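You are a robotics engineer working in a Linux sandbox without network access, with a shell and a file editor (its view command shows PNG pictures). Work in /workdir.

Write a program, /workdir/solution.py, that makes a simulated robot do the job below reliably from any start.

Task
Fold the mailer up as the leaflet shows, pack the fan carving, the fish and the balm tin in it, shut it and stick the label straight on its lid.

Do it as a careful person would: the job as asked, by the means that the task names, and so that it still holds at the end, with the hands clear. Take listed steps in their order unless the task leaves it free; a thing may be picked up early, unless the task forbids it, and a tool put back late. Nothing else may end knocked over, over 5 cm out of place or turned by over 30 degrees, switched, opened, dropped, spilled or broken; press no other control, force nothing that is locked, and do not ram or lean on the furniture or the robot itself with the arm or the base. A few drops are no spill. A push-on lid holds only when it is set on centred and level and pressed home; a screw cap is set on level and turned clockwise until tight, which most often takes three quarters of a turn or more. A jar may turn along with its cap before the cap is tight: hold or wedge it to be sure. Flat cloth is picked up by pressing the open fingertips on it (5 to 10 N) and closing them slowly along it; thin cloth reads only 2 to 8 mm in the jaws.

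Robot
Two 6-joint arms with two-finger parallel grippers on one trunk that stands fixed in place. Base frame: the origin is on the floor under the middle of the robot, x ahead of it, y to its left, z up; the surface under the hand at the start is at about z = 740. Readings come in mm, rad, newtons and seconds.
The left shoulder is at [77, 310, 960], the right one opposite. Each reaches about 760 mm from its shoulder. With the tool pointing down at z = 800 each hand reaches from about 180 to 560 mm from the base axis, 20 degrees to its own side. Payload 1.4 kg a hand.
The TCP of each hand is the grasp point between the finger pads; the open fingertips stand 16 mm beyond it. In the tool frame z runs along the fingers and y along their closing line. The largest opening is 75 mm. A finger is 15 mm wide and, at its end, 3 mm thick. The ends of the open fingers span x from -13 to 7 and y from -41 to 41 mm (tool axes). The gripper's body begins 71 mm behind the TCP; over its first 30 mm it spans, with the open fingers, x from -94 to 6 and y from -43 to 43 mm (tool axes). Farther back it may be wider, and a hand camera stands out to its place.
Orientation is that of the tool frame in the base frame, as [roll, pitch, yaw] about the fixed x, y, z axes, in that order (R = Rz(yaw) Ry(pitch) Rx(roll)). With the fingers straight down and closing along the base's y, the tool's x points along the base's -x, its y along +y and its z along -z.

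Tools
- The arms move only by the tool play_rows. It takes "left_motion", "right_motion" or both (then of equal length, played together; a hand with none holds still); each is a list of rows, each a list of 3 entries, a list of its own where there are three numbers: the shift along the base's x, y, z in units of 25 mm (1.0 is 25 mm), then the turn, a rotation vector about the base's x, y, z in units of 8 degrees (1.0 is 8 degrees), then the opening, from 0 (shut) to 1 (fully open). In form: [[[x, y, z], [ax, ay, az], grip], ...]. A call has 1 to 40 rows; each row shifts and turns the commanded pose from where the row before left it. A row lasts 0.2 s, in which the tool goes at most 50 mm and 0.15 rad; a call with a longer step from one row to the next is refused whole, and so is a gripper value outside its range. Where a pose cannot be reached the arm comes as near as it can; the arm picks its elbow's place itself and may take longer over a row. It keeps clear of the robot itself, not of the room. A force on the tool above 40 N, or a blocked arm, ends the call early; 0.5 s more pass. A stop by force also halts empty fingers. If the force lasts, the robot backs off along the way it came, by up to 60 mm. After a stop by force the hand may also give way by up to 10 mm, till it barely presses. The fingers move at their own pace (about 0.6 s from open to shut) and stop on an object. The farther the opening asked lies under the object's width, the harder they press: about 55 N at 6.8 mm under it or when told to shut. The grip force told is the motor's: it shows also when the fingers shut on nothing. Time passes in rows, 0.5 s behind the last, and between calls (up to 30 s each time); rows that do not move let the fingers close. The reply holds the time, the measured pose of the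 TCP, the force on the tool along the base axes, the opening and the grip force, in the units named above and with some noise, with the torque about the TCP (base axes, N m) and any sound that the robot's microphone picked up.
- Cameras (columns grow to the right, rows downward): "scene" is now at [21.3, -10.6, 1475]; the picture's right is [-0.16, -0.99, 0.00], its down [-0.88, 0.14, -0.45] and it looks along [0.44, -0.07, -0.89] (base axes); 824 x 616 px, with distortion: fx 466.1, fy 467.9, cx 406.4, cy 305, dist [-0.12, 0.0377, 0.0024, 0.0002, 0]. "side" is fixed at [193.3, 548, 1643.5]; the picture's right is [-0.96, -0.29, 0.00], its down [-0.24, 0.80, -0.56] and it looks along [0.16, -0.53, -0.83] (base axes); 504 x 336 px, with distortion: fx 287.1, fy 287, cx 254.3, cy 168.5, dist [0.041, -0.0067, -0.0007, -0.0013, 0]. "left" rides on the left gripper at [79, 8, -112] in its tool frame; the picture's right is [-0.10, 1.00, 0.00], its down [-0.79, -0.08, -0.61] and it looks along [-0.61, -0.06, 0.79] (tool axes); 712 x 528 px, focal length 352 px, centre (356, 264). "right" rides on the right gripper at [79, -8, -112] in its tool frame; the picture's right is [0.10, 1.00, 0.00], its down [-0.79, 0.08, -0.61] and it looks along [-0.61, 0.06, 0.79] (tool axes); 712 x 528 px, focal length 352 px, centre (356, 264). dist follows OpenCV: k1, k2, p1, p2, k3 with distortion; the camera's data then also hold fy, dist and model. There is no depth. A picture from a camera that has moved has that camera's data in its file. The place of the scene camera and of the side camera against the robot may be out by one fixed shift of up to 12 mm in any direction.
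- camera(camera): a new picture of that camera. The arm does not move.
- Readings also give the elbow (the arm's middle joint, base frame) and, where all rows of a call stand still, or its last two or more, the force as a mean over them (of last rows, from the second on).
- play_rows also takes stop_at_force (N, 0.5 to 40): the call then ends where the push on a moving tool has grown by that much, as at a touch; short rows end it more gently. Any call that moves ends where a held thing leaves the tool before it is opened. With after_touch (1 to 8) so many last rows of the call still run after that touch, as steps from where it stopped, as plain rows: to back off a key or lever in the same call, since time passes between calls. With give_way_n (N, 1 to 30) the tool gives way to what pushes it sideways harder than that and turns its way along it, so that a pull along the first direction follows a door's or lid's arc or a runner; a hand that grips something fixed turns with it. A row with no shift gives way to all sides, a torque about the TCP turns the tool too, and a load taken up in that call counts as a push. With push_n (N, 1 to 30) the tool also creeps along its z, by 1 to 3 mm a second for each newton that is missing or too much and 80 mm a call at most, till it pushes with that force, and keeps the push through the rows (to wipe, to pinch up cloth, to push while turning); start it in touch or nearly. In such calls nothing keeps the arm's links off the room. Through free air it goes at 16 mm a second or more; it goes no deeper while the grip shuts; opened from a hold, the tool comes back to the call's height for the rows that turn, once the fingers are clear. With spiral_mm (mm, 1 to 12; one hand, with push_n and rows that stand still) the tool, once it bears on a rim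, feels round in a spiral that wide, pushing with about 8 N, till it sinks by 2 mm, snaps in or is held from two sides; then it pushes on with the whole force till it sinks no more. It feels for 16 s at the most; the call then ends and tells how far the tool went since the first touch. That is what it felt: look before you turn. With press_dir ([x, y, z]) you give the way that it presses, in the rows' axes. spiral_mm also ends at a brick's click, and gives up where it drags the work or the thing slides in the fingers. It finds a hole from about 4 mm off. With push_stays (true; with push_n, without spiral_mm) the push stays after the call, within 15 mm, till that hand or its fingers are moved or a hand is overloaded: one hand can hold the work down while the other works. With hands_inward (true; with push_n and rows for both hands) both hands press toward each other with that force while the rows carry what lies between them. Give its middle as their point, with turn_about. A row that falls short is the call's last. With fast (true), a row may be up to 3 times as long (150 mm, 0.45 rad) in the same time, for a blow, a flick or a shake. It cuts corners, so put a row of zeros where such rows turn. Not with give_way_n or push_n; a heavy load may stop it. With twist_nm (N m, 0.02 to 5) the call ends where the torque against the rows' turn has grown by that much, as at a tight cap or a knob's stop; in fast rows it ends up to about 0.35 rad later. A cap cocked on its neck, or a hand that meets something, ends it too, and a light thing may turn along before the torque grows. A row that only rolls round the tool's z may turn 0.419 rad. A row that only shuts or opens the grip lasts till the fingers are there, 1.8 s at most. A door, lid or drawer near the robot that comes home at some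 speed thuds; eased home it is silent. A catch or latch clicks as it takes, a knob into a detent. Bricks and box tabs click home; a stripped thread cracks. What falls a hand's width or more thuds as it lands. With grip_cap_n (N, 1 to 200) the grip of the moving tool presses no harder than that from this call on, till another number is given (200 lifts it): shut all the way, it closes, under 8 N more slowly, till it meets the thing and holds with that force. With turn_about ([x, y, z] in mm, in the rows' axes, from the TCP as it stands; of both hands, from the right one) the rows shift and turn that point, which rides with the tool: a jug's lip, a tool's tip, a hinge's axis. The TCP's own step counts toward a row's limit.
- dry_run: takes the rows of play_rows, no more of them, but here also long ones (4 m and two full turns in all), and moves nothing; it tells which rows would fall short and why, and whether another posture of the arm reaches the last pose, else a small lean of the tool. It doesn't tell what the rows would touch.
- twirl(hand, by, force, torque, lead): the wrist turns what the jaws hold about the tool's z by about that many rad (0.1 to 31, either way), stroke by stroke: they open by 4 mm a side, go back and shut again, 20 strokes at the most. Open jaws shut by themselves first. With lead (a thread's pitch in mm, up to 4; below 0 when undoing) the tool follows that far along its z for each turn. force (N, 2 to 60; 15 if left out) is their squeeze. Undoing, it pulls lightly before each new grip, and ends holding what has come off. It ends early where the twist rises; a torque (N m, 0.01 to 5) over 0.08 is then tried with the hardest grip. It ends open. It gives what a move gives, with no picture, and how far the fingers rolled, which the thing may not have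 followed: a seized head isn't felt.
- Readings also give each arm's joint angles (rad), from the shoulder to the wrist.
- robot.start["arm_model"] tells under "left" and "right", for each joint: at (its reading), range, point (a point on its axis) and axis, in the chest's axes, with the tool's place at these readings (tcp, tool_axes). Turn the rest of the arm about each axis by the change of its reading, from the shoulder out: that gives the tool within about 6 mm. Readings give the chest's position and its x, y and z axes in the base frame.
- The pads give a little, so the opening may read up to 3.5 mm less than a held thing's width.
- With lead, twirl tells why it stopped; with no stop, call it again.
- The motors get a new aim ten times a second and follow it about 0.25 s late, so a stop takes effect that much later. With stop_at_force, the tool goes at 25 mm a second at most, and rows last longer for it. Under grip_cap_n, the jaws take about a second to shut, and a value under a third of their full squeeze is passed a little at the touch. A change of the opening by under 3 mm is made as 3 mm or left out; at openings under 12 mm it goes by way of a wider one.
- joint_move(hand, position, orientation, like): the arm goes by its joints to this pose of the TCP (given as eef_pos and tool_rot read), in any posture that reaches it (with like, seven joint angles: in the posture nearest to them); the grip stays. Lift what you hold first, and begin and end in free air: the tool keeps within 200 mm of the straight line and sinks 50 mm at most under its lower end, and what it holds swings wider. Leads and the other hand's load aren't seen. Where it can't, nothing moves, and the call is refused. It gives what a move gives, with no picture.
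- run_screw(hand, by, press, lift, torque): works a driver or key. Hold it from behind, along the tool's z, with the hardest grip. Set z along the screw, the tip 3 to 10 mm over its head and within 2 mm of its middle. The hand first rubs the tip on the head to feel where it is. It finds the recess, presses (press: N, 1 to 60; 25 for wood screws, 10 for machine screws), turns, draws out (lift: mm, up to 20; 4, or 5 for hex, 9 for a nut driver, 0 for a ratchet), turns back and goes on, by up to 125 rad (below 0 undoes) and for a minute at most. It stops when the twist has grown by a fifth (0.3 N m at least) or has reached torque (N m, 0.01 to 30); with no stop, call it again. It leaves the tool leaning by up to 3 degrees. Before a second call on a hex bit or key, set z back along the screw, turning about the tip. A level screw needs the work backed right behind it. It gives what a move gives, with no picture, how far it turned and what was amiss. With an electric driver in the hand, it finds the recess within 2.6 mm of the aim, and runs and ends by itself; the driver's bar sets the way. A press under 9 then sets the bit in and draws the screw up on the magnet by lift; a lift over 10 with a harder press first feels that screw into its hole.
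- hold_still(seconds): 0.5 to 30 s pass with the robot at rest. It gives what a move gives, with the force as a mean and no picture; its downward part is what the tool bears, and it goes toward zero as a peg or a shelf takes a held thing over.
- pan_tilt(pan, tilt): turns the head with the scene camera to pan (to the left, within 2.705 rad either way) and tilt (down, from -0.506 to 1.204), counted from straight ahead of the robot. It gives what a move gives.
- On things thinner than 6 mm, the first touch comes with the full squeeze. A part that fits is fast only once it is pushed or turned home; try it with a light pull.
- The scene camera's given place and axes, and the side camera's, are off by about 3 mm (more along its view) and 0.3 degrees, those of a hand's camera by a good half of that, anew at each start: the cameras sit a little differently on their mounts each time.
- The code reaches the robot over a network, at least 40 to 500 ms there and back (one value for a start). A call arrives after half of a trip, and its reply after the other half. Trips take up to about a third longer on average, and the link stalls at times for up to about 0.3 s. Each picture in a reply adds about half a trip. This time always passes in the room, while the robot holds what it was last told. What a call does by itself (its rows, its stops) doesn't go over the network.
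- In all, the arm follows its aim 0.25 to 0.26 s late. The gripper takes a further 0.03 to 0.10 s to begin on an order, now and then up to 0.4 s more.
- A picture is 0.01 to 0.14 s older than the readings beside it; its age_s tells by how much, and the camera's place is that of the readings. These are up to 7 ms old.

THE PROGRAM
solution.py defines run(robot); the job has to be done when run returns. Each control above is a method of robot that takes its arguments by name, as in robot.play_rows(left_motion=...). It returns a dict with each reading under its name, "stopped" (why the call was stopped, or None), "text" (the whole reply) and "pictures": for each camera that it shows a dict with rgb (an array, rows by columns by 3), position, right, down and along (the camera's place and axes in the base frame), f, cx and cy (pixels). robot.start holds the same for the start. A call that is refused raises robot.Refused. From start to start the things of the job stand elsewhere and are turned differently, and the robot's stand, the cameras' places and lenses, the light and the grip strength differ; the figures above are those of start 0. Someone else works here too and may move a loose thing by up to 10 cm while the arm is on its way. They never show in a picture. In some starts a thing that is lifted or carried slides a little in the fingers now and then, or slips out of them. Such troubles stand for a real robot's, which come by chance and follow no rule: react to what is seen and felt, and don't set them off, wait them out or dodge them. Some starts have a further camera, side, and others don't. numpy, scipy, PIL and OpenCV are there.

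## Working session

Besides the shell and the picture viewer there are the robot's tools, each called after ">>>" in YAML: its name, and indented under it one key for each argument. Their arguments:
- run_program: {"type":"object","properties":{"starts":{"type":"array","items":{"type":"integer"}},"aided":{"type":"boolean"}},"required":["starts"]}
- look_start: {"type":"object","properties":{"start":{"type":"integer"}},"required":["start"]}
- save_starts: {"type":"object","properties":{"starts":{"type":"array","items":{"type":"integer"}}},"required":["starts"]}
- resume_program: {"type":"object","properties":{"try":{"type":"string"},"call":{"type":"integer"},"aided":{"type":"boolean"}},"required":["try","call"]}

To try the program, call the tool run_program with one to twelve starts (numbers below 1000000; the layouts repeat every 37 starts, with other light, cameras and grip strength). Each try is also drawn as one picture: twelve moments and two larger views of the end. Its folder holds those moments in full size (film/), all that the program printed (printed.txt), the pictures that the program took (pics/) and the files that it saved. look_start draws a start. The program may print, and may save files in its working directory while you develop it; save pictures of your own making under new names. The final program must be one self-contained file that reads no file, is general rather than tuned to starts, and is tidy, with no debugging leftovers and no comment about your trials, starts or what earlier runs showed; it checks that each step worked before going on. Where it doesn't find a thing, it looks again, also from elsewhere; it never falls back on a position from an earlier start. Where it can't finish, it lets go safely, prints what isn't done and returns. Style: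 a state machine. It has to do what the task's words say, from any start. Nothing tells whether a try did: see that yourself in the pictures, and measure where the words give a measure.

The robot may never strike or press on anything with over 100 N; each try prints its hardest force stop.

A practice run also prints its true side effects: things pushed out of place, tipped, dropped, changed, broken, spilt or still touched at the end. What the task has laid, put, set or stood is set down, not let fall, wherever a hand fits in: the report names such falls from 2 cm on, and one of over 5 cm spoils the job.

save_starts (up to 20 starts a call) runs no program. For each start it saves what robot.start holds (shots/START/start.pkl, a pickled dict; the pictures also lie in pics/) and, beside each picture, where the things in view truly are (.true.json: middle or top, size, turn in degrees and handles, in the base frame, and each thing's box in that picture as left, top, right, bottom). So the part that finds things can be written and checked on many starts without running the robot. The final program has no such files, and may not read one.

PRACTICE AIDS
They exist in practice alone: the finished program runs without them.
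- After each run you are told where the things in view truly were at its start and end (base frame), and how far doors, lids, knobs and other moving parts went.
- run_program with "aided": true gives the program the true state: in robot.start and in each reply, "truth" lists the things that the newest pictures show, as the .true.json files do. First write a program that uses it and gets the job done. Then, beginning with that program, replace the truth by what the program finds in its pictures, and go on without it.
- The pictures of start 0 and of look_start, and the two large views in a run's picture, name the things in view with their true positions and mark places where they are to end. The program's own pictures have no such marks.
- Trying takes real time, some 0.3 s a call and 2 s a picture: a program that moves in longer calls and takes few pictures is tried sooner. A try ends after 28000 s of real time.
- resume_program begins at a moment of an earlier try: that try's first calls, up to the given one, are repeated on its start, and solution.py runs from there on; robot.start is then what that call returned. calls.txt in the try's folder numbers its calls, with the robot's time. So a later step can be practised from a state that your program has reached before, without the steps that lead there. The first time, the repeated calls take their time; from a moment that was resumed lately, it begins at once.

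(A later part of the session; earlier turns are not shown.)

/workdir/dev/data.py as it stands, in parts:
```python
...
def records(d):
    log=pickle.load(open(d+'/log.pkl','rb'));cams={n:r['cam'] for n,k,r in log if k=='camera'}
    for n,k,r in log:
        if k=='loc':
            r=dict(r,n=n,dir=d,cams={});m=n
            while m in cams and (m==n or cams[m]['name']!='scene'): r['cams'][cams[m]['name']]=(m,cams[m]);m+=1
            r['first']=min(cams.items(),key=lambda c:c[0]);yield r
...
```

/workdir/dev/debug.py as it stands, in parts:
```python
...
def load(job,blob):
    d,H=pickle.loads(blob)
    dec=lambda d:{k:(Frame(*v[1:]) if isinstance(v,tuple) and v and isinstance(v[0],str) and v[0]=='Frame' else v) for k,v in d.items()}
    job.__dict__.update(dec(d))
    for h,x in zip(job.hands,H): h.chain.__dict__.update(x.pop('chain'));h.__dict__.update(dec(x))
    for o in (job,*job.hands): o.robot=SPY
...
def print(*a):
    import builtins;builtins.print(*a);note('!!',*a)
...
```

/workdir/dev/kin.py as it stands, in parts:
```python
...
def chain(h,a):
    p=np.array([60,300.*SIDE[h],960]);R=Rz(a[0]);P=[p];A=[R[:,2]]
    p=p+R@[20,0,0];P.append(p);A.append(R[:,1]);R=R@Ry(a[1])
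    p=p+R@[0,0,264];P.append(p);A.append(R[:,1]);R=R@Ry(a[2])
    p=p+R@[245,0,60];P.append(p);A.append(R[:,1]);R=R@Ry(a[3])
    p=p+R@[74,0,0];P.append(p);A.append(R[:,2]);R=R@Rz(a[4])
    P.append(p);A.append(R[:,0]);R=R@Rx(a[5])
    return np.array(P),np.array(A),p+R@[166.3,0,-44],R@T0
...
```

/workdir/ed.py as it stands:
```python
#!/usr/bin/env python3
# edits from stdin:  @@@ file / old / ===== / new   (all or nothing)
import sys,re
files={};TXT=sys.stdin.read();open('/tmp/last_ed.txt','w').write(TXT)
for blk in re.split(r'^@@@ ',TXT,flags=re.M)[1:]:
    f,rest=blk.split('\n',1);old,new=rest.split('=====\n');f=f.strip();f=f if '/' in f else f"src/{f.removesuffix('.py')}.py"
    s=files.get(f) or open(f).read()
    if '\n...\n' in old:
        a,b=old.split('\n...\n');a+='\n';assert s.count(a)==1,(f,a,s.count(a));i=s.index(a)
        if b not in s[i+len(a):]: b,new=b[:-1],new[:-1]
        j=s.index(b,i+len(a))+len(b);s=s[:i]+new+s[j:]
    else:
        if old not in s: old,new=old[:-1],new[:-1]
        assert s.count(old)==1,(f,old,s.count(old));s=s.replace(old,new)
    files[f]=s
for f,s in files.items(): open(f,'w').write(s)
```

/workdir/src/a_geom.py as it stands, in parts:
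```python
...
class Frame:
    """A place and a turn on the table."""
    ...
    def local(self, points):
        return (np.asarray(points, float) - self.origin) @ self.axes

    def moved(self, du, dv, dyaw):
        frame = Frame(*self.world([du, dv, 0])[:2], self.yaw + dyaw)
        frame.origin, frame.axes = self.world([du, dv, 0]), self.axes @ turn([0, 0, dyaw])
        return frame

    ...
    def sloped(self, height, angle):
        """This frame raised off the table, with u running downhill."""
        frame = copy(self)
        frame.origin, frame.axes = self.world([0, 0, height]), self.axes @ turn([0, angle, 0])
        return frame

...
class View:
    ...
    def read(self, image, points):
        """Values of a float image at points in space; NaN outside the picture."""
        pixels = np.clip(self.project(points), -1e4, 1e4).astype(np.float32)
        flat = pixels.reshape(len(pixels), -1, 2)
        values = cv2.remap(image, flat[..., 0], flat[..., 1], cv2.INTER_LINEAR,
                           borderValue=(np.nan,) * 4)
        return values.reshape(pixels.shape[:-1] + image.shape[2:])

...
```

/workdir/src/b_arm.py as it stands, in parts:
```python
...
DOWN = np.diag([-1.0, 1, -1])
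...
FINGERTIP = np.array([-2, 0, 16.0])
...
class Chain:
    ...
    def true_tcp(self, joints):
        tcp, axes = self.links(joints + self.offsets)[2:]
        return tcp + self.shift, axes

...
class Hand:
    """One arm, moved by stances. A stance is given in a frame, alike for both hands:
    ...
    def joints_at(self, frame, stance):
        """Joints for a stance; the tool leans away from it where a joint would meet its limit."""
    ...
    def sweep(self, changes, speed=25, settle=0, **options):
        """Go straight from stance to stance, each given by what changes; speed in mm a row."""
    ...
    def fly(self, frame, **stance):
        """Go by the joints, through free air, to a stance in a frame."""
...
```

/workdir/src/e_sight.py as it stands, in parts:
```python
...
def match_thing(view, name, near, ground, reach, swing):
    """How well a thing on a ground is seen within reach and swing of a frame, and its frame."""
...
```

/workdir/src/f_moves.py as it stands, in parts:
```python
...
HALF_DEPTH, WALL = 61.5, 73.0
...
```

View /tmp/m.jpg

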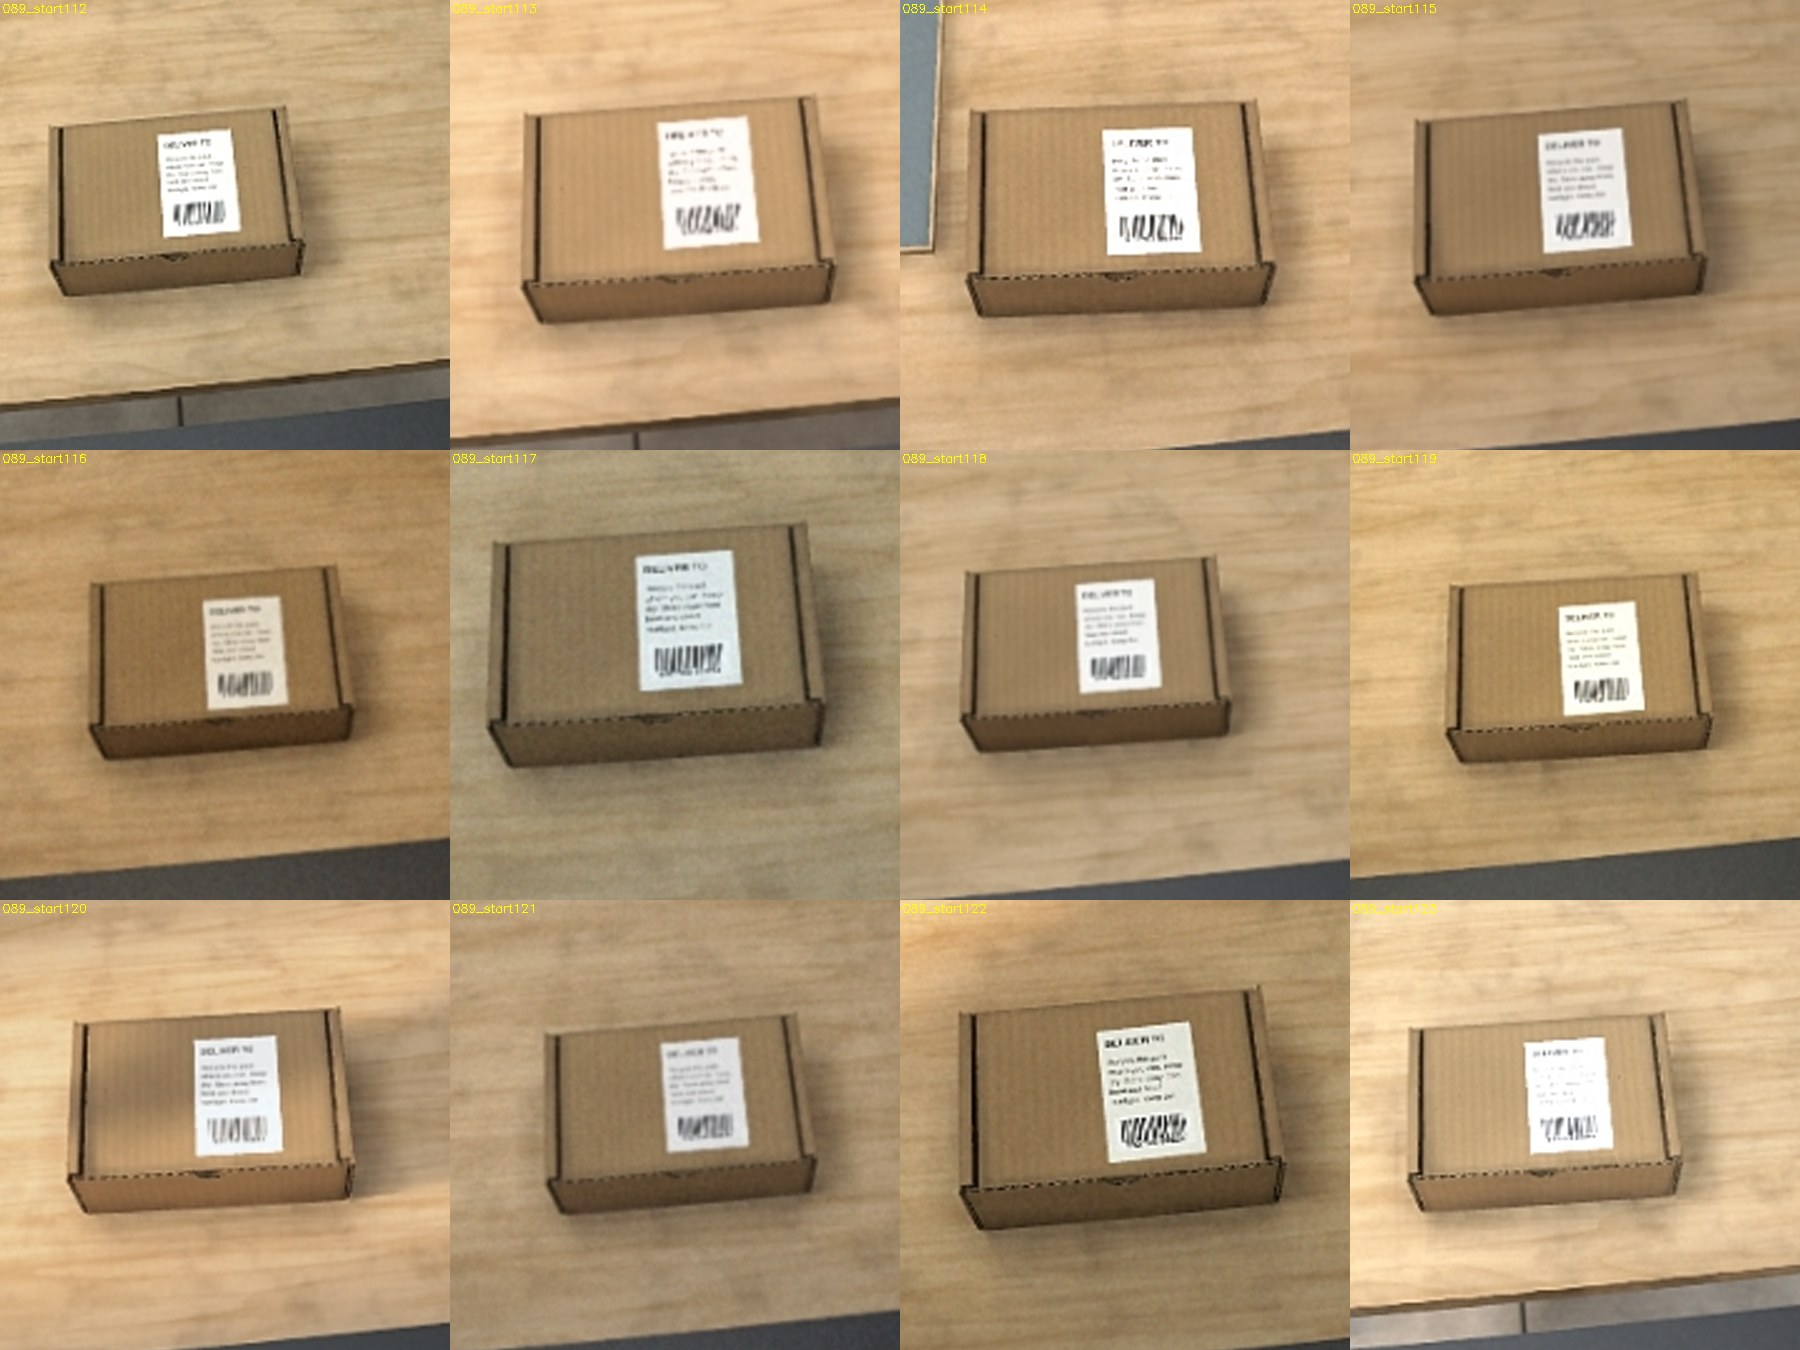

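```bash
cd /workdir; grep -h "THING label" runs/08[67]*/out.txt | awk '{printf "%s %s %s; ",$3,$4,$5}'; echo; ./ed.py <<'E'
@@@ src/e_sight.py
    """The frame of a thing, or None where it is not seen."""
    score, frame = match_thing(view, name, near, ground, reach, swing)
    return frame if score > (0.45 if name == 'label' else 0.28) else None
=====
    """The frame of a thing, or None where it is not seen. A wide search must tell the label from the white arms."""
    score, frame = match_thing(view, name, near, ground, reach, swing)
    return frame if score > (0.5 if name == 'label' and reach > 100 else 0.28) else None
@@@ src/h_job.py
spot.moved(12, 0, 0).sloped(146, 33)
=====
spot.sloped(154, 33)
E
cat src/g_lid.py src/d_box.py
```

```text
[ -1.3 -19.8]; [ -2.7 -19.3]; [ -1.3 -21.2]; [ -4.6 -21.2]; [ -2.9 -19.3]; [ -1. -22.9]; [ -8.3 -19.1]; [ -4.2 -17.3]; [ -6.7 -20.4]; [ -2. -23.5]; [ -0.3 -19.9]; [ -1.1 -22.2]; [ -7.2 -18.9]; [ -1.8 -21.9]; [ -3.7 -18.4]; [ -2.3 -19.3]; [ -1.3 -20.9]; [ -0.5 -17.8]; [ -5. -14.9]; [ -3.1 -21.5]; 


# ---------------------------------------------------------------- moves for the lid

LID, WING_HINGE = 119.8, 87.3
RIM = WALL + CARD / 2


def hold_lid(hand, box):
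    """Pinch the upright lid across the hinge of a flat wing."""
    hand.fly(box, u=20, w=210, z=165, heading=90, pitch=70, gap=50)
    hand.sweep([dict(u=HALF_DEPTH + 2, w=175), dict(w=70, z=150)], speed=20)
    pinch(hand, 'lid')


def fold_wing(hand, box):
    """Sweep a wing round with one finger till it lies on the upright lid, and squeeze the two."""
    def on_wing(angle):
        radius, force = np.interp(angle, (90, 140), (47, 37)), np.interp(angle, (0, 50, 110, 165), (0, 3, 3, 0))
        u = HALF_DEPTH - radius * sin(angle) + np.interp(angle, (0, 90), (8, 1.5)) * cos(angle)
        behind = HALF_DEPTH + np.interp(angle, (0, 90, 140), (14, 12, 3))
        return dict(u=u, w=WING_HINGE + radius * cos(angle) + 1.5 * sin(angle), gap=behind - u,
                    push=(-force * cos(angle), -force * sin(angle), 0))

    hand.fly(box, u=0, w=210, z=150, heading=90, pitch=72, finger=INNER, gap=6)
    hand.sweep([dict(u=HALF_DEPTH + 25, w=175, z=130), dict(w=on_wing(0)['w'])])
    hand.sweep([on_wing(angle) for angle in (0, 25, 50, 70, 90, 110, 130, 150, 165)], speed=8)
    pinch(hand, 'folded wing', 4, 11, u=HALF_DEPTH - 0.5, finger=MIDDLE, settle=3)


def leave_wing(hand):
    hand.sweep([dict(u=HALF_DEPTH - 18, gap=50, push=NO_PUSH), dict(u=HALF_DEPTH - 28, w=85, gap=74), dict(w=130),
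                dict(w=190, z=170)], speed=14)


def on_lid(lid, radius):
    """The place (u, z) on the lid's outer face, so far from its hinge, when it is shut by an angle."""
    return np.array([HALF_DEPTH - radius * sin(lid) + CARD / 2 * cos(lid),
                     RIM + radius * cos(lid) + CARD / 2 * sin(lid)])


def on_tuck(lid, tuck, radius):
    """The place (u, z) on the tuck flap's outer face, so far from its hinge."""
    return on_lid(lid, LID) - on_lid(lid, 0) + on_lid(lid + tuck, radius)


def at(place, **rest):
    return dict(u=place[0], z=place[1], **rest)


def start_tuck(hand, box):
    """Pinch the upright tuck flap and bend it forward, so that it stays leaning."""
    hand.fly(box, u=40, w=170, z=280, heading=90, pitch=50, gap=50)
    hand.sweep([dict(u=HALF_DEPTH + 2, w=110, z=280), dict(w=15, z=RIM + LID + 38, pitch=42)], speed=20)
    pinch(hand, 'tuck flap')
    hand.sweep([at(on_tuck(0, angle, 40), roll=-angle, push=(0, 0, -4)) for angle in range(0, 71, 10)], settle=3)
    hand.sweep([at(on_tuck(0, angle, 40), roll=-angle, push=NO_PUSH) for angle in (60, 50, 38)])
    hand.go(gap=30)
    hand.go(speed=14, **at(on_tuck(0, 32, 88)))


def behind_tuck(lid, tuck, radius=50):
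    """The stance with the inner fingertip on the tuck flap and the outer one clear of the lid."""
    u, z = on_tuck(lid, tuck, radius)
    return dict(u=u, z=z, finger=INNER, roll=-lid * tuck / 220,
                gap=np.clip(HALF_DEPTH - (z - RIM) * sin(lid) / cos(lid) + 22 - u, 12, 74))


def fold_tuck(hand, box, lid, tuck, w, force):
    """Come down behind the leaning tuck flap and sweep it round to an angle."""
    hand.fly(box, u=30, w=170, z=280, heading=90, pitch=45, gap=12, finger=INNER)
    hand.sweep([dict(behind_tuck(lid, 5, 88), w=w + 15, pitch=42), dict(behind_tuck(lid, 15), w=w, speed=14)])
    for angles in np.array_split(np.linspace(25, tuck, 11), 4):
        hand.sweep([dict(behind_tuck(lid, angle), push=(-force * cos(angle), 0, -force * sin(angle)))
                    for angle in angles], speed=10)
        if hand.miss()[2] > 12:
            raise Failed('the tuck flap does not fold')
        force += max(hand.miss()[0] - 2, 0) / 2


def leave_tuck(hand):
    hand.sweep([dict(behind_tuck(0, angle, 52), push=NO_PUSH) for angle in (110, 90, 65)]
               + [dict(z=260, w=60, gap=30), dict(w=190, z=240, pitch=60)], speed=14)


def astride_lid(lid):
    """The stance with the outer fingertip on the lid and the inner one holding the tuck flap in."""
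    front = on_tuck(lid, 114, 48)
    du, dz = on_lid(lid, LID - np.interp(lid, (0, 35), (20, 40))) - front
    return at(front, finger=INNER, gap=np.hypot(du, dz), roll=-np.degrees(np.arctan2(dz, du)),
              push=(0, 0, np.interp(lid, (15, 42), (-8, -4))))


def lower_lid(hand, lid):
    """Bring the lid down with its tuck flap held in, till the flap is behind the front wall."""
    for angles in np.array_split(np.linspace(lid, 58, 6), 3):
        hand.sweep([astride_lid(angle) for angle in angles], speed=8)
    for angle, gap, roll in (62, 54, -15), (70, 66, 0):
        hand.go(speed=8, **at(on_lid(angle, LID - 40), finger=OUTER, gap=gap, roll=roll))


def press_lid(hand):
    hand.sweep([at(on_lid(angle, LID - 40), gap=70, roll=5, push=(0, 0, -4)) for angle in (80, 90)], speed=6, settle=1)
    hand.sweep([dict(push=(0, 0, -force)) for force in (8, 12, 16, 20)], settle=4)
    hand.sweep([dict(push=NO_PUSH), dict(z=130, speed=10), dict(w=150)])


# ---------------------------------------------------------------- the mailer with its folds

def make_panels():
    """Each panel's parent, the way from its hinge to its free edge, the hinge's distance, its outline."""
    def both(half):
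        return half + [(u, -v) for u, v in half[::-1]]

    panels = {
        'floor': (None, (1, 0), 0, both([(-61.5, 98.2), (61.5, 98.2)])),
        'front': ('floor', (-1, 0), 61.5, both([(-61.5, 95), (-134.5, 95)])),
        'back': ('floor', (1, 0), 61.5, both([(61.5, 95), (134.6, 95)])),
        'lid': ('back', (1, 0), 134.6, both([(134.6, 87.3), (254.4, 87.3)])),
        'tuck': ('lid', (1, 0), 254.4, both([(254.4, 83), (302, 83), (316, 77), (322, 63)]))}
    ear = [(64.5, 95), (64.5, 152.5), (116, 152.5), (129.5, 129.5), (132, 95)]
    wing = [(137, 87.3), (140.3, 103), (149, 118), (165, 135), (187.5, 150.8), (225, 150.8), (247.3, 87.3)]
    for hand, side in ('left ', 1), ('right ', -1):
        for name, parent, outline in (
                ('front ear', 'front', [(-u, v) for u, v in ear]), ('back ear', 'back', ear), ('wing', 'lid', wing),
                ('outer', 'floor', [(-63, 98.2), (-63, 171.3), (63, 171.3), (63, 98.2)]),
                ('top', hand + 'outer', [(-59, 171.3), (-59, 178.2), (59, 178.2), (59, 171.3)]),
                ('inner', hand + 'top', [(-59, 178.2), (-56.5, 250), (56.5, 250), (59, 178.2)])):
            panels[hand + name] = parent, (0, side), outline[0][1], [(u, v * side) for u, v in outline]
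    return panels


PANELS = make_panels()


def fold(frame, angles):
    """Each panel's axes and origin when the mailer lies at a frame, folded by these angles."""
    poses = {None: (frame.axes, frame.origin + [0, 0, CARD / 2])}
    for name, (parent, (du, dv), distance, _) in PANELS.items():
        axes, origin = poses[parent]
        hinge, bent = np.array([du, dv, 0]) * distance, axes @ turn(np.array([dv, -du, 0]) * angles.get(name, 0))
        poses[name] = bent, origin + (axes - bent) @ hinge
    return poses
```

```bash
cd /workdir && ./ed.py <<'E'
@@@ src/g_pack.py
LABEL_PLACE = 0, -20, 0
=====
LABEL_PLACE = 4, -20, 0
@@@ src/g_lid.py
    """Pinch the upright lid across the hinge of a flat wing."""
    hand.fly(box, u=20, w=210, z=165, heading=90, pitch=70, gap=50)
    hand.sweep([dict(u=HALF_DEPTH + 2, w=175), dict(w=70, z=150)], speed=20)
=====
    """Pinch the upright lid across the hinge of a flat wing, below the tuck flap's way."""
    hand.fly(box, u=20, w=210, z=165, heading=90, pitch=72, gap=50)
    hand.sweep([dict(u=HALF_DEPTH + 2, w=175), dict(w=73, z=136)], speed=20)
E
cat mk.py sm.sh f.sh; for d in runs/087_*; do echo $d $(grep -h "fold_tuck r" $d/out.txt | sed -n 5p | cut -c1-170) $(grep -h "saved.*crease_tuck" $d/out.txt); done
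```

```text
#!/usr/bin/env python3
# mk.py experiment [run:start:call ...]
import sys,glob,json
s=''.join(open(f).read() for f in sorted(glob.glob('/workdir/src/*.py')))+open('/workdir/dev/debug.py').read()
s+='RESUMES=[\n'
for a in sys.argv[2:]:
    r,st,c=map(int,a.split(':'));f=f'/workdir/runs/{r:03d}_start{st}/state_{c}.pkl'
    tj=json.load(open(glob.glob(f'/workdir/shots/{st%37}/pics/*scene.true.json')[0]));tj=tj if isinstance(tj,list) else tj['things']
    s+=f"({st},{c},{open(f,'rb').read()!r},{ {t['name']:t for t in tj if not t['name'].startswith('mailer')}!r}),\n"
s+=']\n'
for e in sys.argv[1].split('+'): s+=open(f'/workdir/dev/{e}.py').read()
compile(s,'s','exec');open('/workdir/solution.py','w').write(s)
#!/bin/bash
date; for d in runs/$1_*; do echo "== $d $(grep saved $d/out.txt | tail -1)"; grep -E "^!!|BAD|THING|STOP" $d/out.txt | grep -v "left the tool\|^!! Setback" | cut -c1-150; [ -n "$2" ] && (grep -E "FIT" $d/out.txt | sed 's/^[0-9]* FIT //;s/right /R/g;s/left /L/g;s/ront //g;s/ack e/e/g;s/nner//g;s/ear//g' | tr -d '\n'; echo); done
#!/bin/bash
# f.sh run start from to [drop-regex] [width]
./l.sh $1 $2 $3 $4 300 | sed -E "s/ (${5:-XX})=[-0-9]+//g; s/ t[0-9]+ / /; /SEE/! s/\.[0-9]?//g" | cut -c1-${6:-135}
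runs/087_start11 772 fold_tuck r t895 at [ 17.2 17.7 164. ] miss [-3.5 1.7 -1.2] F [-2.1 -0.5 4.4] p-1 gap 63.0 | [346.0, 6.0, 742.0] -90.0 0 B=90 Lbe=90 Li=93 Lo=90 Lt=86 Rt=89 T=121 == saved 736 -> crease_tuck t848
runs/087_start14 806 fold_tuck r t1125 at [ 21.4 17.2 163.4] miss [ 0.7 1.2 -1.9] F [-1.7 0. 5. ] p0 gap 62.5 | [336.0, 23.0, 742.0] -92.0 0 B=90 Lbe=90 Li=94 Lo=90 Lt=86 Rt=89 T=126 == saved 770 -> crease_tuck t1069
runs/087_start25 813 fold_tuck r t915 at [ 20. 18.2 164.8] miss [-0.7 2.2 -0.4] F [-1.4 0.4 4.9] p1 gap 62.6 | [349.0, 17.0, 742.0] -90.0 0 B=90 Lbe=90 Li=94 Lo=90 Lt=86 Rt=90 T=125 == saved 777 -> crease_tuck t869
runs/087_start28 824 fold_tuck r t833 at [ 17.8 17.8 164.1] miss [-3. 1.8 -1.1] F [-2.4 -0.4 5.7] p0 gap 63.3 | [340.0, -40.0, 742.0] -91.0 0 B=90 Lbe=90 Li=96 Lo=90 Lt=84 Rt=87 T=126 == saved 788 -> crease_tuck t790
runs/087_start31 859 fold_tuck r t871 at [ 17.4 18.3 163. ] miss [-3.3 2.3 -2.3] F [-1.8 -0.1 4.1] p1 gap 62.6 | [353.0, -50.0, 742.0] -91.0 0 B=90 Lbe=90 Li=102 Lo=90 Lt=77 Rt=80 T=12 == saved 823 -> crease_tuck t827
runs/087_start32 815 fold_tuck r t893 at [ 19.4 1.1 179.7] miss [ -1.4 -14.9 14.5] F [-3.3 -1.1 19.1] p-1 gap 62.6 | [347.0, -5.0, 750.0] -92.0 7 B=90 Lbe=90 Lfe=90 Li=103 Lo=90 Lt=76 == saved 779 -> crease_tuck t847 == saved 832 -> crease_tuck t918
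runs/087_start34 824 fold_tuck r t896 at [ 16.7 17.9 165. ] miss [-4. 1.9 -0.2] F [-2.5 -0.1 7.4] p0 gap 63.2 | [343.0, -11.0, 742.0] -92.0 1 B=90 Lbe=90 Li=100 Lo=90 Lt=79 Rt=88 T=12 == saved 788 -> crease_tuck t851
runs/087_start35 751 fold_tuck r t1043 at [ 9.4 11.5 172.3] miss [-11.3 -4.5 7.1] F [-2.8 -2.4 15. ] p-3 gap 63.5 | [347.0, -5.0, 750.0] -92.0 7 Lbe=90 Lfe=90 Li=94 Lo=90 Lt=85 L=12 == saved 715 -> crease_tuck t987
runs/087_start39 773 fold_tuck r t791 at [ 18.6 23. 161.9] miss [-2.1 7. -3.4] F [-2.5 0.7 4.6] p2 gap 63.4 | [355.0, 21.0, 742.0] -91.0 0 B=90 Lbe=90 Li=101 Lo=90 Lt=78 Rt=85 T=125 == saved 737 -> crease_tuck t749
runs/087_start47 827 fold_tuck r t805 at [ 12.5 14.9 170. ] miss [-8.3 -1.1 4.7] F [-3.7 -1.8 11. ] p-2 gap 62.9 | [349.0, 5.0, 745.0] -89.0 3 B=90 Lbe=90 Li=93 Lo=90 Lt=86 L=5 Rt=88 T= == saved 791 -> crease_tuck t762
runs/087_start53 1036 fold_tuck r t1336 at [ 15. 17.2 162.8] miss [-5.7 1.2 -2.4] F [-2.5 0.7 7.2] p-1 gap 62.9 | [338.0, 23.0, 742.0] -90.0 0 B=90 Lbe=90 Li=95 Lo=90 Lt=84 L=1 Rbe=9 == saved 1000 -> crease_tuck t1285
runs/087_start67 744 fold_tuck r t771 at [ 19.5 17. 163.5] miss [-1.3 1. -1.7] F [-1.5 -0.2 5.5] p-0 gap 63.1 | [352.0, 15.0, 742.0] -91.0 0 B=90 Lbe=90 Li=94 Lo=90 Lt=85 Rt=90 T=125 == saved 708 -> crease_tuck t728
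```

```bash
cd /workdir && cp solution.py old/solution_089.py && timeout 500 python3 dev/fake.py 2>&1 | tail -4; ./mk.py full
```

```text
Not done: sticking the label on straight
345 30 880.2 {('hold_lid', 'l'): 15, ('fold_wing', 'r'): 4, ('crease_wings', 'l'): 7, ('fold_wing', 'l'): 19, ('leave_wing', 'l'): 9}
Not done: sticking the label on straight
320 -70 883.2 {('hold_lid', 'l'): 7, ('fold_wing', 'r'): 16, ('fold_wing', 'l'): 8, ('leave_wing', 'r'): 6}
```

```bash
cd /workdir && cat dev/fake.py | cut -c1-240
```

```text
# dry offline run of the moves with an ideal arm and an ideal eye, to catch coding errors and see clearances
import glob,pickle,sys
exec(''.join(open(f).read() for f in sorted(glob.glob('/workdir/src/*.py'))))
np.set_printoptions(precision=0,suppress=True,linewidth=200)
st=pickle.load(open('/workdir/shots/0/start.pkl','rb'))
class Rb: start=st;Refused=KeyError
rows=0;worst={}
def caller():
    f=sys._getframe(2)
    while f.f_code.co_name in('go','park','pinch','sweep','fly','carry','step','<listcomp>','reaches'): f=f.f_back
    return f.f_code.co_name
_ja=Hand.joints_at
def ja(h,fr,s):
    j=_ja(h,fr,s);axes=(fr.axes@turn([0,0,-h.side*s['heading']])@turn([-h.side*s['roll'],0,0])@turn([0,-s['pitch'],0])@DOWN)
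    k=caller(),h.name[0];worst[k]=max(worst.get(k,0),np.linalg.norm(turn_of(h.chain.true_tcp(j)[1]@axes.T)));return j
Hand.joints_at=ja
def play(h,steps,other=(),**o):
    global rows
    plans={x:s for x,s in((h,steps),(h.other,other)) if s};rows+=len(rows_for(plans,0)[h.name+'_motion'])+5
    for x,s in plans.items(): x.joints=s[-1][0];x.gap=s[-1][1] or 8;x.tcp,x.axes=x.chain.links(x.joints)[2:];x.clicks=1
Hand.play=play;Hand.can_play=lambda *a:True;Hand.look=lambda h:None
def touch_down(h,height=0,reach=9,force=0): h.go(z=height);return height
def pinch(h,w,a=0,b=0,**c): h.go(gap=0,**c)
_pick,_lay=pick,lay
def pick(h,n,*a):
    try:_pick(h,n,*a)
    except Failed:pass
def lay(h,n,*a):
    g=GOODS[n];GOODS[n]=(8,*g[1:]);_lay(h,n,*a)
class E: view=None;score=lambda a:0
Bench.fit=lambda *a,**k:0;Bench.check_side=lambda s,h,p=0:True;see_label_closely=lambda v,n:n.sloped(3,0)
Bench.locate=lambda s,*h:E;Bench.measure=lambda s,*a,**k:None;Bench.scene=lambda s:None
see_thing=lambda v,n,near,g,reach,s:near if reach<300 else None
Bench.seek=lambda s,h,n,*a:Frame(520 if n!='label' else 460,s.lane+325*h.side)
for x,y in((300,-170),(345,30),(320,-70)):
    job=Job(Rb);job.box=Frame(x,y,7);job.lane=y;job.park();s=job.square_blank;rows=0;worst={}
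    while s: s=s()
    print(x,y,rows*0.2,{k:round(v) for k,v in worst.items() if v>2})
```

```bash
cd /workdir && cat > /tmp/c.py <<'E'
exec(open('/workdir/dev/data.py').read())
st=pickle.load(open('/workdir/shots/0/start.pkl','rb'));h=Hand(None,'left',st)
for d in sorted(glob.glob('runs/087_*')):
    r=[r for r in records(d) if r['tag']=='crease_tuck'][0];h.chain.__dict__.update(r['hands'][0]['chain']);b=Frame(*r['box']);o=[]
    for j in r['hands'][0]['joints'],*[h.joints_at(Frame(*r['old']),{**h.PLAIN,**dict(u=63.5,heading=90),**s}) for s in(dict(w=70,z=150,pitch=70),dict(w=73,z=136,pitch=72))]:
        t,A=h.chain.true_tcp(j);e=b.local(np.array([[-9.5,0,16],[-90,0,-58]])@A.T+t+A@(h.chain.tip-FINGERTIP))
        o.append(np.r_[np.interp(83,e[:,1],e[:,2]),-Rotation.from_matrix(A@DOWN).as_euler('ZXY',degrees=True)])
    print(d[5:],'%.0f'%b.y,*o)
E
python3 /tmp/c.py
```

```text
087_start11 6 [199.9  90.1   0.1  69.7] [202.3  90.2  -0.   70. ] [177.9  90.2  -0.   72. ]
087_start14 19 [201.4  90.8  -0.1  69.7] [202.6  90.7  -0.   70. ] [178.2  90.7  -0.   72. ]
087_start25 18 [203.9  90.5   0.3  69.7] [202.7  90.5  -0.   70. ] [178.3  90.5  -0.   72. ]
087_start28 -45 [203.6  90.8  -0.   70.1] [203.7  90.7   0.   70. ] [179.2  90.7  -0.   72. ]
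087_start31 -50 [196.2  90.5   0.3  69.7] [197.   90.6  -0.   70. ] [173.1  90.6  -0.   72. ]
087_start32 -13 [202.1  90.2   0.4  69.9] [205.4  90.4  -0.   70. ] [180.7  90.4   0.   72. ]
087_start34 -9 [202.9  90.9   0.3  69.9] [203.7  90.8  -0.   70. ] [179.2  90.8  -0.   72. ]
087_start35 -10 [208.6  90.6   0.7  69.8] [206.6  90.5   0.   70. ] [181.8  90.5   0.   72. ]
087_start39 20 [203.6  90.8   0.5  69.6] [204.6  90.7  -0.   70. ] [180.   90.7  -0.   72. ]
087_start47 13 [202.   89.7   0.1  69.9] [203.3  89.8   0.   70. ] [178.9  89.8  -0.   72. ]
087_start53 20 [204.5  90.2  -0.1  70.1] [206.3  90.7  -0.   70. ] [181.5  90.7  -0.   72. ]
087_start67 17 [209.8  90.5   0.3  69.8] [206.6  90.4  -0.   70. ] [181.8  90.4   0.   72. ]
```

>>> run_program:
  starts: [32,35,109,122,1,17,124,125,126,127,128,129]
  aided: true

```text
start 32: the program ran to its end; ended at 1341 s after 1206 calls; force stops 0; side effects: none; picture: runs/092_start32/film.png
truly, at the start (base frame, mm): mailer middle [345.0, -69.0, 741.0], turned -76.0 degrees; fan carving middle [537.0, 268.0, 757.0], turned -89.0 degrees; mailer inside top [349.0, -68.0, 743.0], turned -76.0 degrees; fish middle [457.0, 268.0, 757.0], turned -89.0 degrees; balm tin middle [377.0, 267.0, 757.0], turned -89.0 degrees; label middle [463.0, -379.0, 815.0], turned -90.0 degrees; mailer front wall middle [251.0, -94.0, 741.0], turned to 0.0 degrees (shut 90.0, open 0.0); mailer right outer wall middle [379.0, -200.0, 741.0], turned to 0.0 degrees (shut 90.0, open 0.0); mailer right front ear middle [282.0, -212.0, 741.0], turned to -0.0 degrees (shut 90.0, open 0.0); mailer back wall middle [440.0, -45.0, 741.0], turned to -0.0 degrees (shut 90.0, open 0.0); mailer left outer wall middle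 [312.0, 61.0, 741.0], turned to 0.0 degrees (shut 90.0, open 0.0); yellow duster middle [308.0, 416.0, 758.0], its own corners [[218.0, 454.0, 741.0], [199.0, 409.0, 741.0], [398.0, 415.0, 741.0], [348.0, 485.0, 743.0]], 31% lying open; mailer left front ear middle [221.0, 25.0, 741.0], turned to -0.0 degrees (shut 90.0, open 0.0); mailer right wall top middle [389.0, -239.0, 741.0], turned to 0.0 degrees (shut 90.0, open 0.0); mailer right back ear middle [469.0, -164.0, 741.0], turned to 0.0 degrees (shut 90.0, open 0.0); mailer left back ear middle [408.0, 73.0, 741.0], turned to 0.0 degrees (shut 90.0, open 0.0)
truly, at the end (base frame, mm): mailer middle [348.0, -5.0, 741.0], turned -90.0 degrees; fan carving middle [364.0, -42.0, 751.0], turned -18.0 degrees; mailer inside top [352.0, -5.0, 743.0], turned -90.0 degrees; fish middle [360.0, 5.0, 751.0], turned 5.0 degrees; balm tin middle [350.0, 44.0, 751.0], turned -89.0 degrees; label middle [347.0, -26.0, 814.0], turned -90.0 degrees; yellow duster middle [308.0, 416.0, 758.0], its own corners [[218.0, 454.0, 741.0], [199.0, 409.0, 741.0], [398.0, 415.0, 741.0], [348.0, 485.0, 743.0]], 31% lying open; label feeder middle [501.0, -379.0, 777.0], turned -90.0 degrees; blue duster middle [533.0, 424.0, 755.0], its own corners [[510.0, 417.0, 746.0], [465.0, 392.0, 741.0], [644.0, 396.0, 741.0], [640.0, 520.0, 741.0]], 35% lying open; order board middle [457.0, 267.0, 744.0], turned -89.0 degrees; mailer right wall top middle [348.0, -100.0, 815.0], turned to 89.4 degrees (shut 90.0, open 0.0); mailer right front ear middle [314.0, -100.0, 777.0], turned to 89.6 degrees (shut 90.0, open 0.0); mailer right outer wall middle [348.0, -103.0, 778.0], turned to 89.6 degrees (shut 90.0, open 0.0); mailer right inner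 wall middle [348.0, -96.0, 779.0], turned to 90.0 degrees (shut 90.0, open 0.0); mailer left wall top middle [349.0, 90.0, 815.0], turned to 83.5 degrees (shut 90.0, open 0.0); mailer right back ear middle [381.0, -100.0, 776.0], turned to 89.6 degrees (shut 90.0, open 0.0)
truly, parts that move: mailer front wall turns from 90 (shut) to 0 (open) degrees: 0 at the start, 0 to 90.3 on the way, 89.4 at the end; mailer right outer wall turns from 90 (shut) to 0 (open) degrees: 0 at the start, 0 to 90.4 on the way, 89.6 at the end; mailer right front ear turns from 90 (shut) to 0 (open) degrees: -0 at the start, -0 to 172 on the way, 89.6 at the end; mailer back wall turns from 90 (shut) to 0 (open) degrees: -0 at the start, -0 to 92.2 on the way, 90.7 at the end; mailer left outer wall turns from 90 (shut) to 0 (open) degrees: 0 at the start, 0 to 90.4 on the way, 89.7 at the end; mailer left front ear turns from 90 (shut) to 0 (open) degrees: -0 at the start, -0 to 168.2 on the way, 89.6 at the end; mailer right wall top turns from 90 (shut) to 0 (open) degrees: 0 at the start, -1.7 to 90.8 on the way, 89.4 at the end; mailer right back ear turns from 90 (shut) to 0 (open) degrees: 0 at the start, 0 to 172 on the way, 89.6 at the end
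Setback in crease_flaps: the right inner hinge does not stay folded
The mailer is packed, shut and labelled.

start 35: the program ran to its end; ended at 1289 s after 913 calls; force stops 0; side effects: none; picture: runs/092_start35/film.png
truly, at the start (base frame, mm): mailer middle [357.0, -70.0, 741.0], turned -85.0 degrees; fan carving middle [550.0, 265.0, 757.0], turned -90.0 degrees; mailer inside top [361.0, -69.0, 743.0], turned -85.0 degrees; fish middle [470.0, 266.0, 757.0], turned -90.0 degrees; balm tin middle [390.0, 265.0, 757.0], turned -90.0 degrees; label middle [462.0, -391.0, 815.0], turned -88.0 degrees; mailer left inner wall middle [339.0, 144.0, 741.0], turned to 0.0 degrees (shut 90.0, open 0.0); mailer left wall top middle [343.0, 105.0, 741.0], turned to 0.0 degrees (shut 90.0, open 0.0); mailer left outer wall middle [346.0, 65.0, 741.0], turned to 0.0 degrees (shut 90.0, open 0.0); mailer front wall middle [260.0, -78.0, 741.0], turned to 0.0 degrees (shut 90.0, open 0.0); order board middle [470.0, 265.0, 744.0], turned -90.0 degrees; mailer right front ear middle [271.0, -200.0, 741.0], turned to -0.0 degrees (shut 90.0, open 0.0); mailer right outer wall middle [368.0, -204.0, 741.0], turned to 0.0 degrees (shut 90.0, open 0.0); mailer left back ear middle [443.0, 61.0, 741.0], turned to 0.0 degrees (shut 90.0, open 0.0); mailer right wall top middle [372.0, -244.0, 741.0], turned to 0.0 degrees (shut 90.0, open 0.0); mailer left front ear middle [251.0, 45.0, 741.0], turned to -0.0 degrees (shut 90.0, open 0.0)
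truly, at the end (base frame, mm): mailer middle [347.0, -4.0, 741.0], turned -93.0 degrees; fan carving middle [354.0, -45.0, 751.0], turned -19.0 degrees; mailer inside top [351.0, -5.0, 743.0], turned -93.0 degrees; fish middle [356.0, 5.0, 751.0], turned -2.0 degrees; balm tin middle [353.0, 46.0, 751.0], turned -93.0 degrees; label middle [345.0, -23.0, 814.0], turned -93.0 degrees; yellow duster middle [308.0, 416.0, 758.0], its own corners [[218.0, 454.0, 741.0], [199.0, 409.0, 741.0], [398.0, 415.0, 741.0], [348.0, 485.0, 743.0]], 31% lying open; label feeder middle [500.0, -389.0, 777.0], turned -88.0 degrees; blue duster middle [533.0, 424.0, 755.0], its own corners [[510.0, 417.0, 746.0], [465.0, 392.0, 741.0], [644.0, 396.0, 741.0], [640.0, 520.0, 741.0]], 35% lying open; order board middle [470.0, 265.0, 744.0], turned -90.0 degrees; mailer right wall top middle [342.0, -99.0, 815.0], turned to 89.0 degrees (shut 90.0, open 0.0); mailer right outer wall middle [341.0, -103.0, 778.0], turned to 89.6 degrees (shut 90.0, open 0.0); mailer right front ear middle [308.0, -98.0, 777.0], turned to 89.6 degrees (shut 90.0, open 0.0); mailer right inner wall middle [342.0, -96.0, 779.0], turned to 90.4 degrees (shut 90.0, open 0.0); mailer right back ear middle [375.0, -101.0, 776.0], turned to 89.6 degrees (shut 90.0, open 0.0); mailer left wall top middle [352.0, 91.0, 815.0], turned to 84.0 degrees (shut 90.0, open 0.0)
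truly, parts that move: mailer left inner wall turns from 90 (shut) to 0 (open) degrees: 0 at the start, 0 to 137.2 on the way, 95.4 at the end; mailer left wall top turns from 90 (shut) to 0 (open) degrees: 0 at the start, 0 to 89.6 on the way, 84 at the end; mailer left outer wall turns from 90 (shut) to 0 (open) degrees: 0 at the start, 0 to 90.4 on the way, 89.7 at the end; mailer front wall turns from 90 (shut) to 0 (open) degrees: 0 at the start, 0 to 91.1 on the way, 89.4 at the end; mailer right front ear turns from 90 (shut) to 0 (open) degrees: -0 at the start, -0 to 172 on the way, 89.6 at the end; mailer right outer wall turns from 90 (shut) to 0 (open) degrees: 0 at the start, 0 to 90.4 on the way, 89.6 at the end; mailer left back ear turns from 90 (shut) to 0 (open) degrees: 0 at the start, 0 to 168.5 on the way, 89.6 at the end; mailer right wall top turns from 90 (shut) to 0 (open) degrees: 0 at the start, 0 to 91 on the way, 89 at the end
The mailer is packed, shut and labelled.

start 109: the program ran to its end; ended at 975 s after 887 calls; force stops 0; side effects: none; picture: runs/092_start109/film.png
truly, at the start (base frame, mm): mailer middle [357.0, -70.0, 741.0], turned -85.0 degrees; fan carving middle [550.0, 265.0, 757.0], turned -90.0 degrees; mailer inside top [361.0, -69.0, 743.0], turned -85.0 degrees; fish middle [470.0, 266.0, 757.0], turned -90.0 degrees; balm tin middle [390.0, 265.0, 757.0], turned -90.0 degrees; label middle [461.0, -391.0, 815.0], turned -88.0 degrees; mailer right front ear middle [271.0, -200.0, 741.0], turned to -0.0 degrees (shut 90.0, open 0.0); mailer front wall middle [260.0, -78.0, 741.0], turned to 0.0 degrees (shut 90.0, open 0.0); mailer right outer wall middle [368.0, -204.0, 741.0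], turned to 0.0 degrees (shut 90.0, open 0.0); yellow duster middle [308.0, 416.0, 758.0], its own corners [[218.0, 454.0, 741.0], [199.0, 409.0, 741.0], [398.0, 415.0, 741.0], [348.0, 485.0, 743.0]], 31% lying open; mailer right wall top middle [371.0, -244.0, 741.0], turned to 0.0 degrees (shut 90.0, open 0.0); mailer right inner wall middle [375.0, -283.0, 741.0], turned to 0.0 degrees (shut 90.0, open 0.0); mailer right back ear middle [463.0, -184.0, 741.0], turned to 0.0 degrees (shut 90.0, open 0.0); mailer back wall middle [455.0, -62.0, 741.0], turned to -0.0 degrees (shut 90.0, open 0.0); mailer left front ear middle [251.0, 44.0, 741.0], turned to -0.0 degrees (shut 90.0, open 0.0); mailer left outer wall middle [346.0, 65.0, 741.0], turned to 0.0 degrees (shut 90.0, open 0.0)
truly, at the end (base frame, mm): mailer middle [358.0, -6.0, 741.0], turned -92.0 degrees; fan carving middle [369.0, -42.0, 751.0], turned -19.0 degrees; mailer inside top [362.0, -6.0, 743.0], turned -92.0 degrees; fish middle [369.0, 6.0, 751.0], turned 1.0 degrees; balm tin middle [363.0, 46.0, 751.0], turned -93.0 degrees; label middle [360.0, -26.0, 814.0], turned -92.0 degrees; yellow duster middle [308.0, 416.0, 758.0], its own corners [[218.0, 454.0, 741.0], [199.0, 409.0, 741.0], [398.0, 415.0, 741.0], [348.0, 485.0, 743.0]], 31% lying open; label feeder middle [499.0, -390.0, 777.0], turned -88.0 degrees; blue duster middle [534.0, 424.0, 755.0], its own corners [[510.0, 417.0, 746.0], [465.0, 392.0, 741.0], [644.0, 395.0, 741.0], [640.0, 520.0, 741.0]], 35% lying open; order board middle [470.0, 265.0, 744.0], turned -90.0 degrees; mailer right wall top middle [354.0, -101.0, 815.0], turned to 89.3 degrees (shut 90.0, open 0.0); mailer right outer wall middle [354.0, -104.0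, 778.0], turned to 89.6 degrees (shut 90.0, open 0.0); mailer right front ear middle [320.0, -99.0, 777.0], turned to 89.6 degrees (shut 90.0, open 0.0); mailer left wall top middle [361.0, 90.0, 815.0], turned to 83.4 degrees (shut 90.0, open 0.0); mailer right inner wall middle [355.0, -97.0, 779.0], turned to 90.1 degrees (shut 90.0, open 0.0); mailer right back ear middle [388.0, -102.0, 776.0], turned to 89.6 degrees (shut 90.0, open 0.0)
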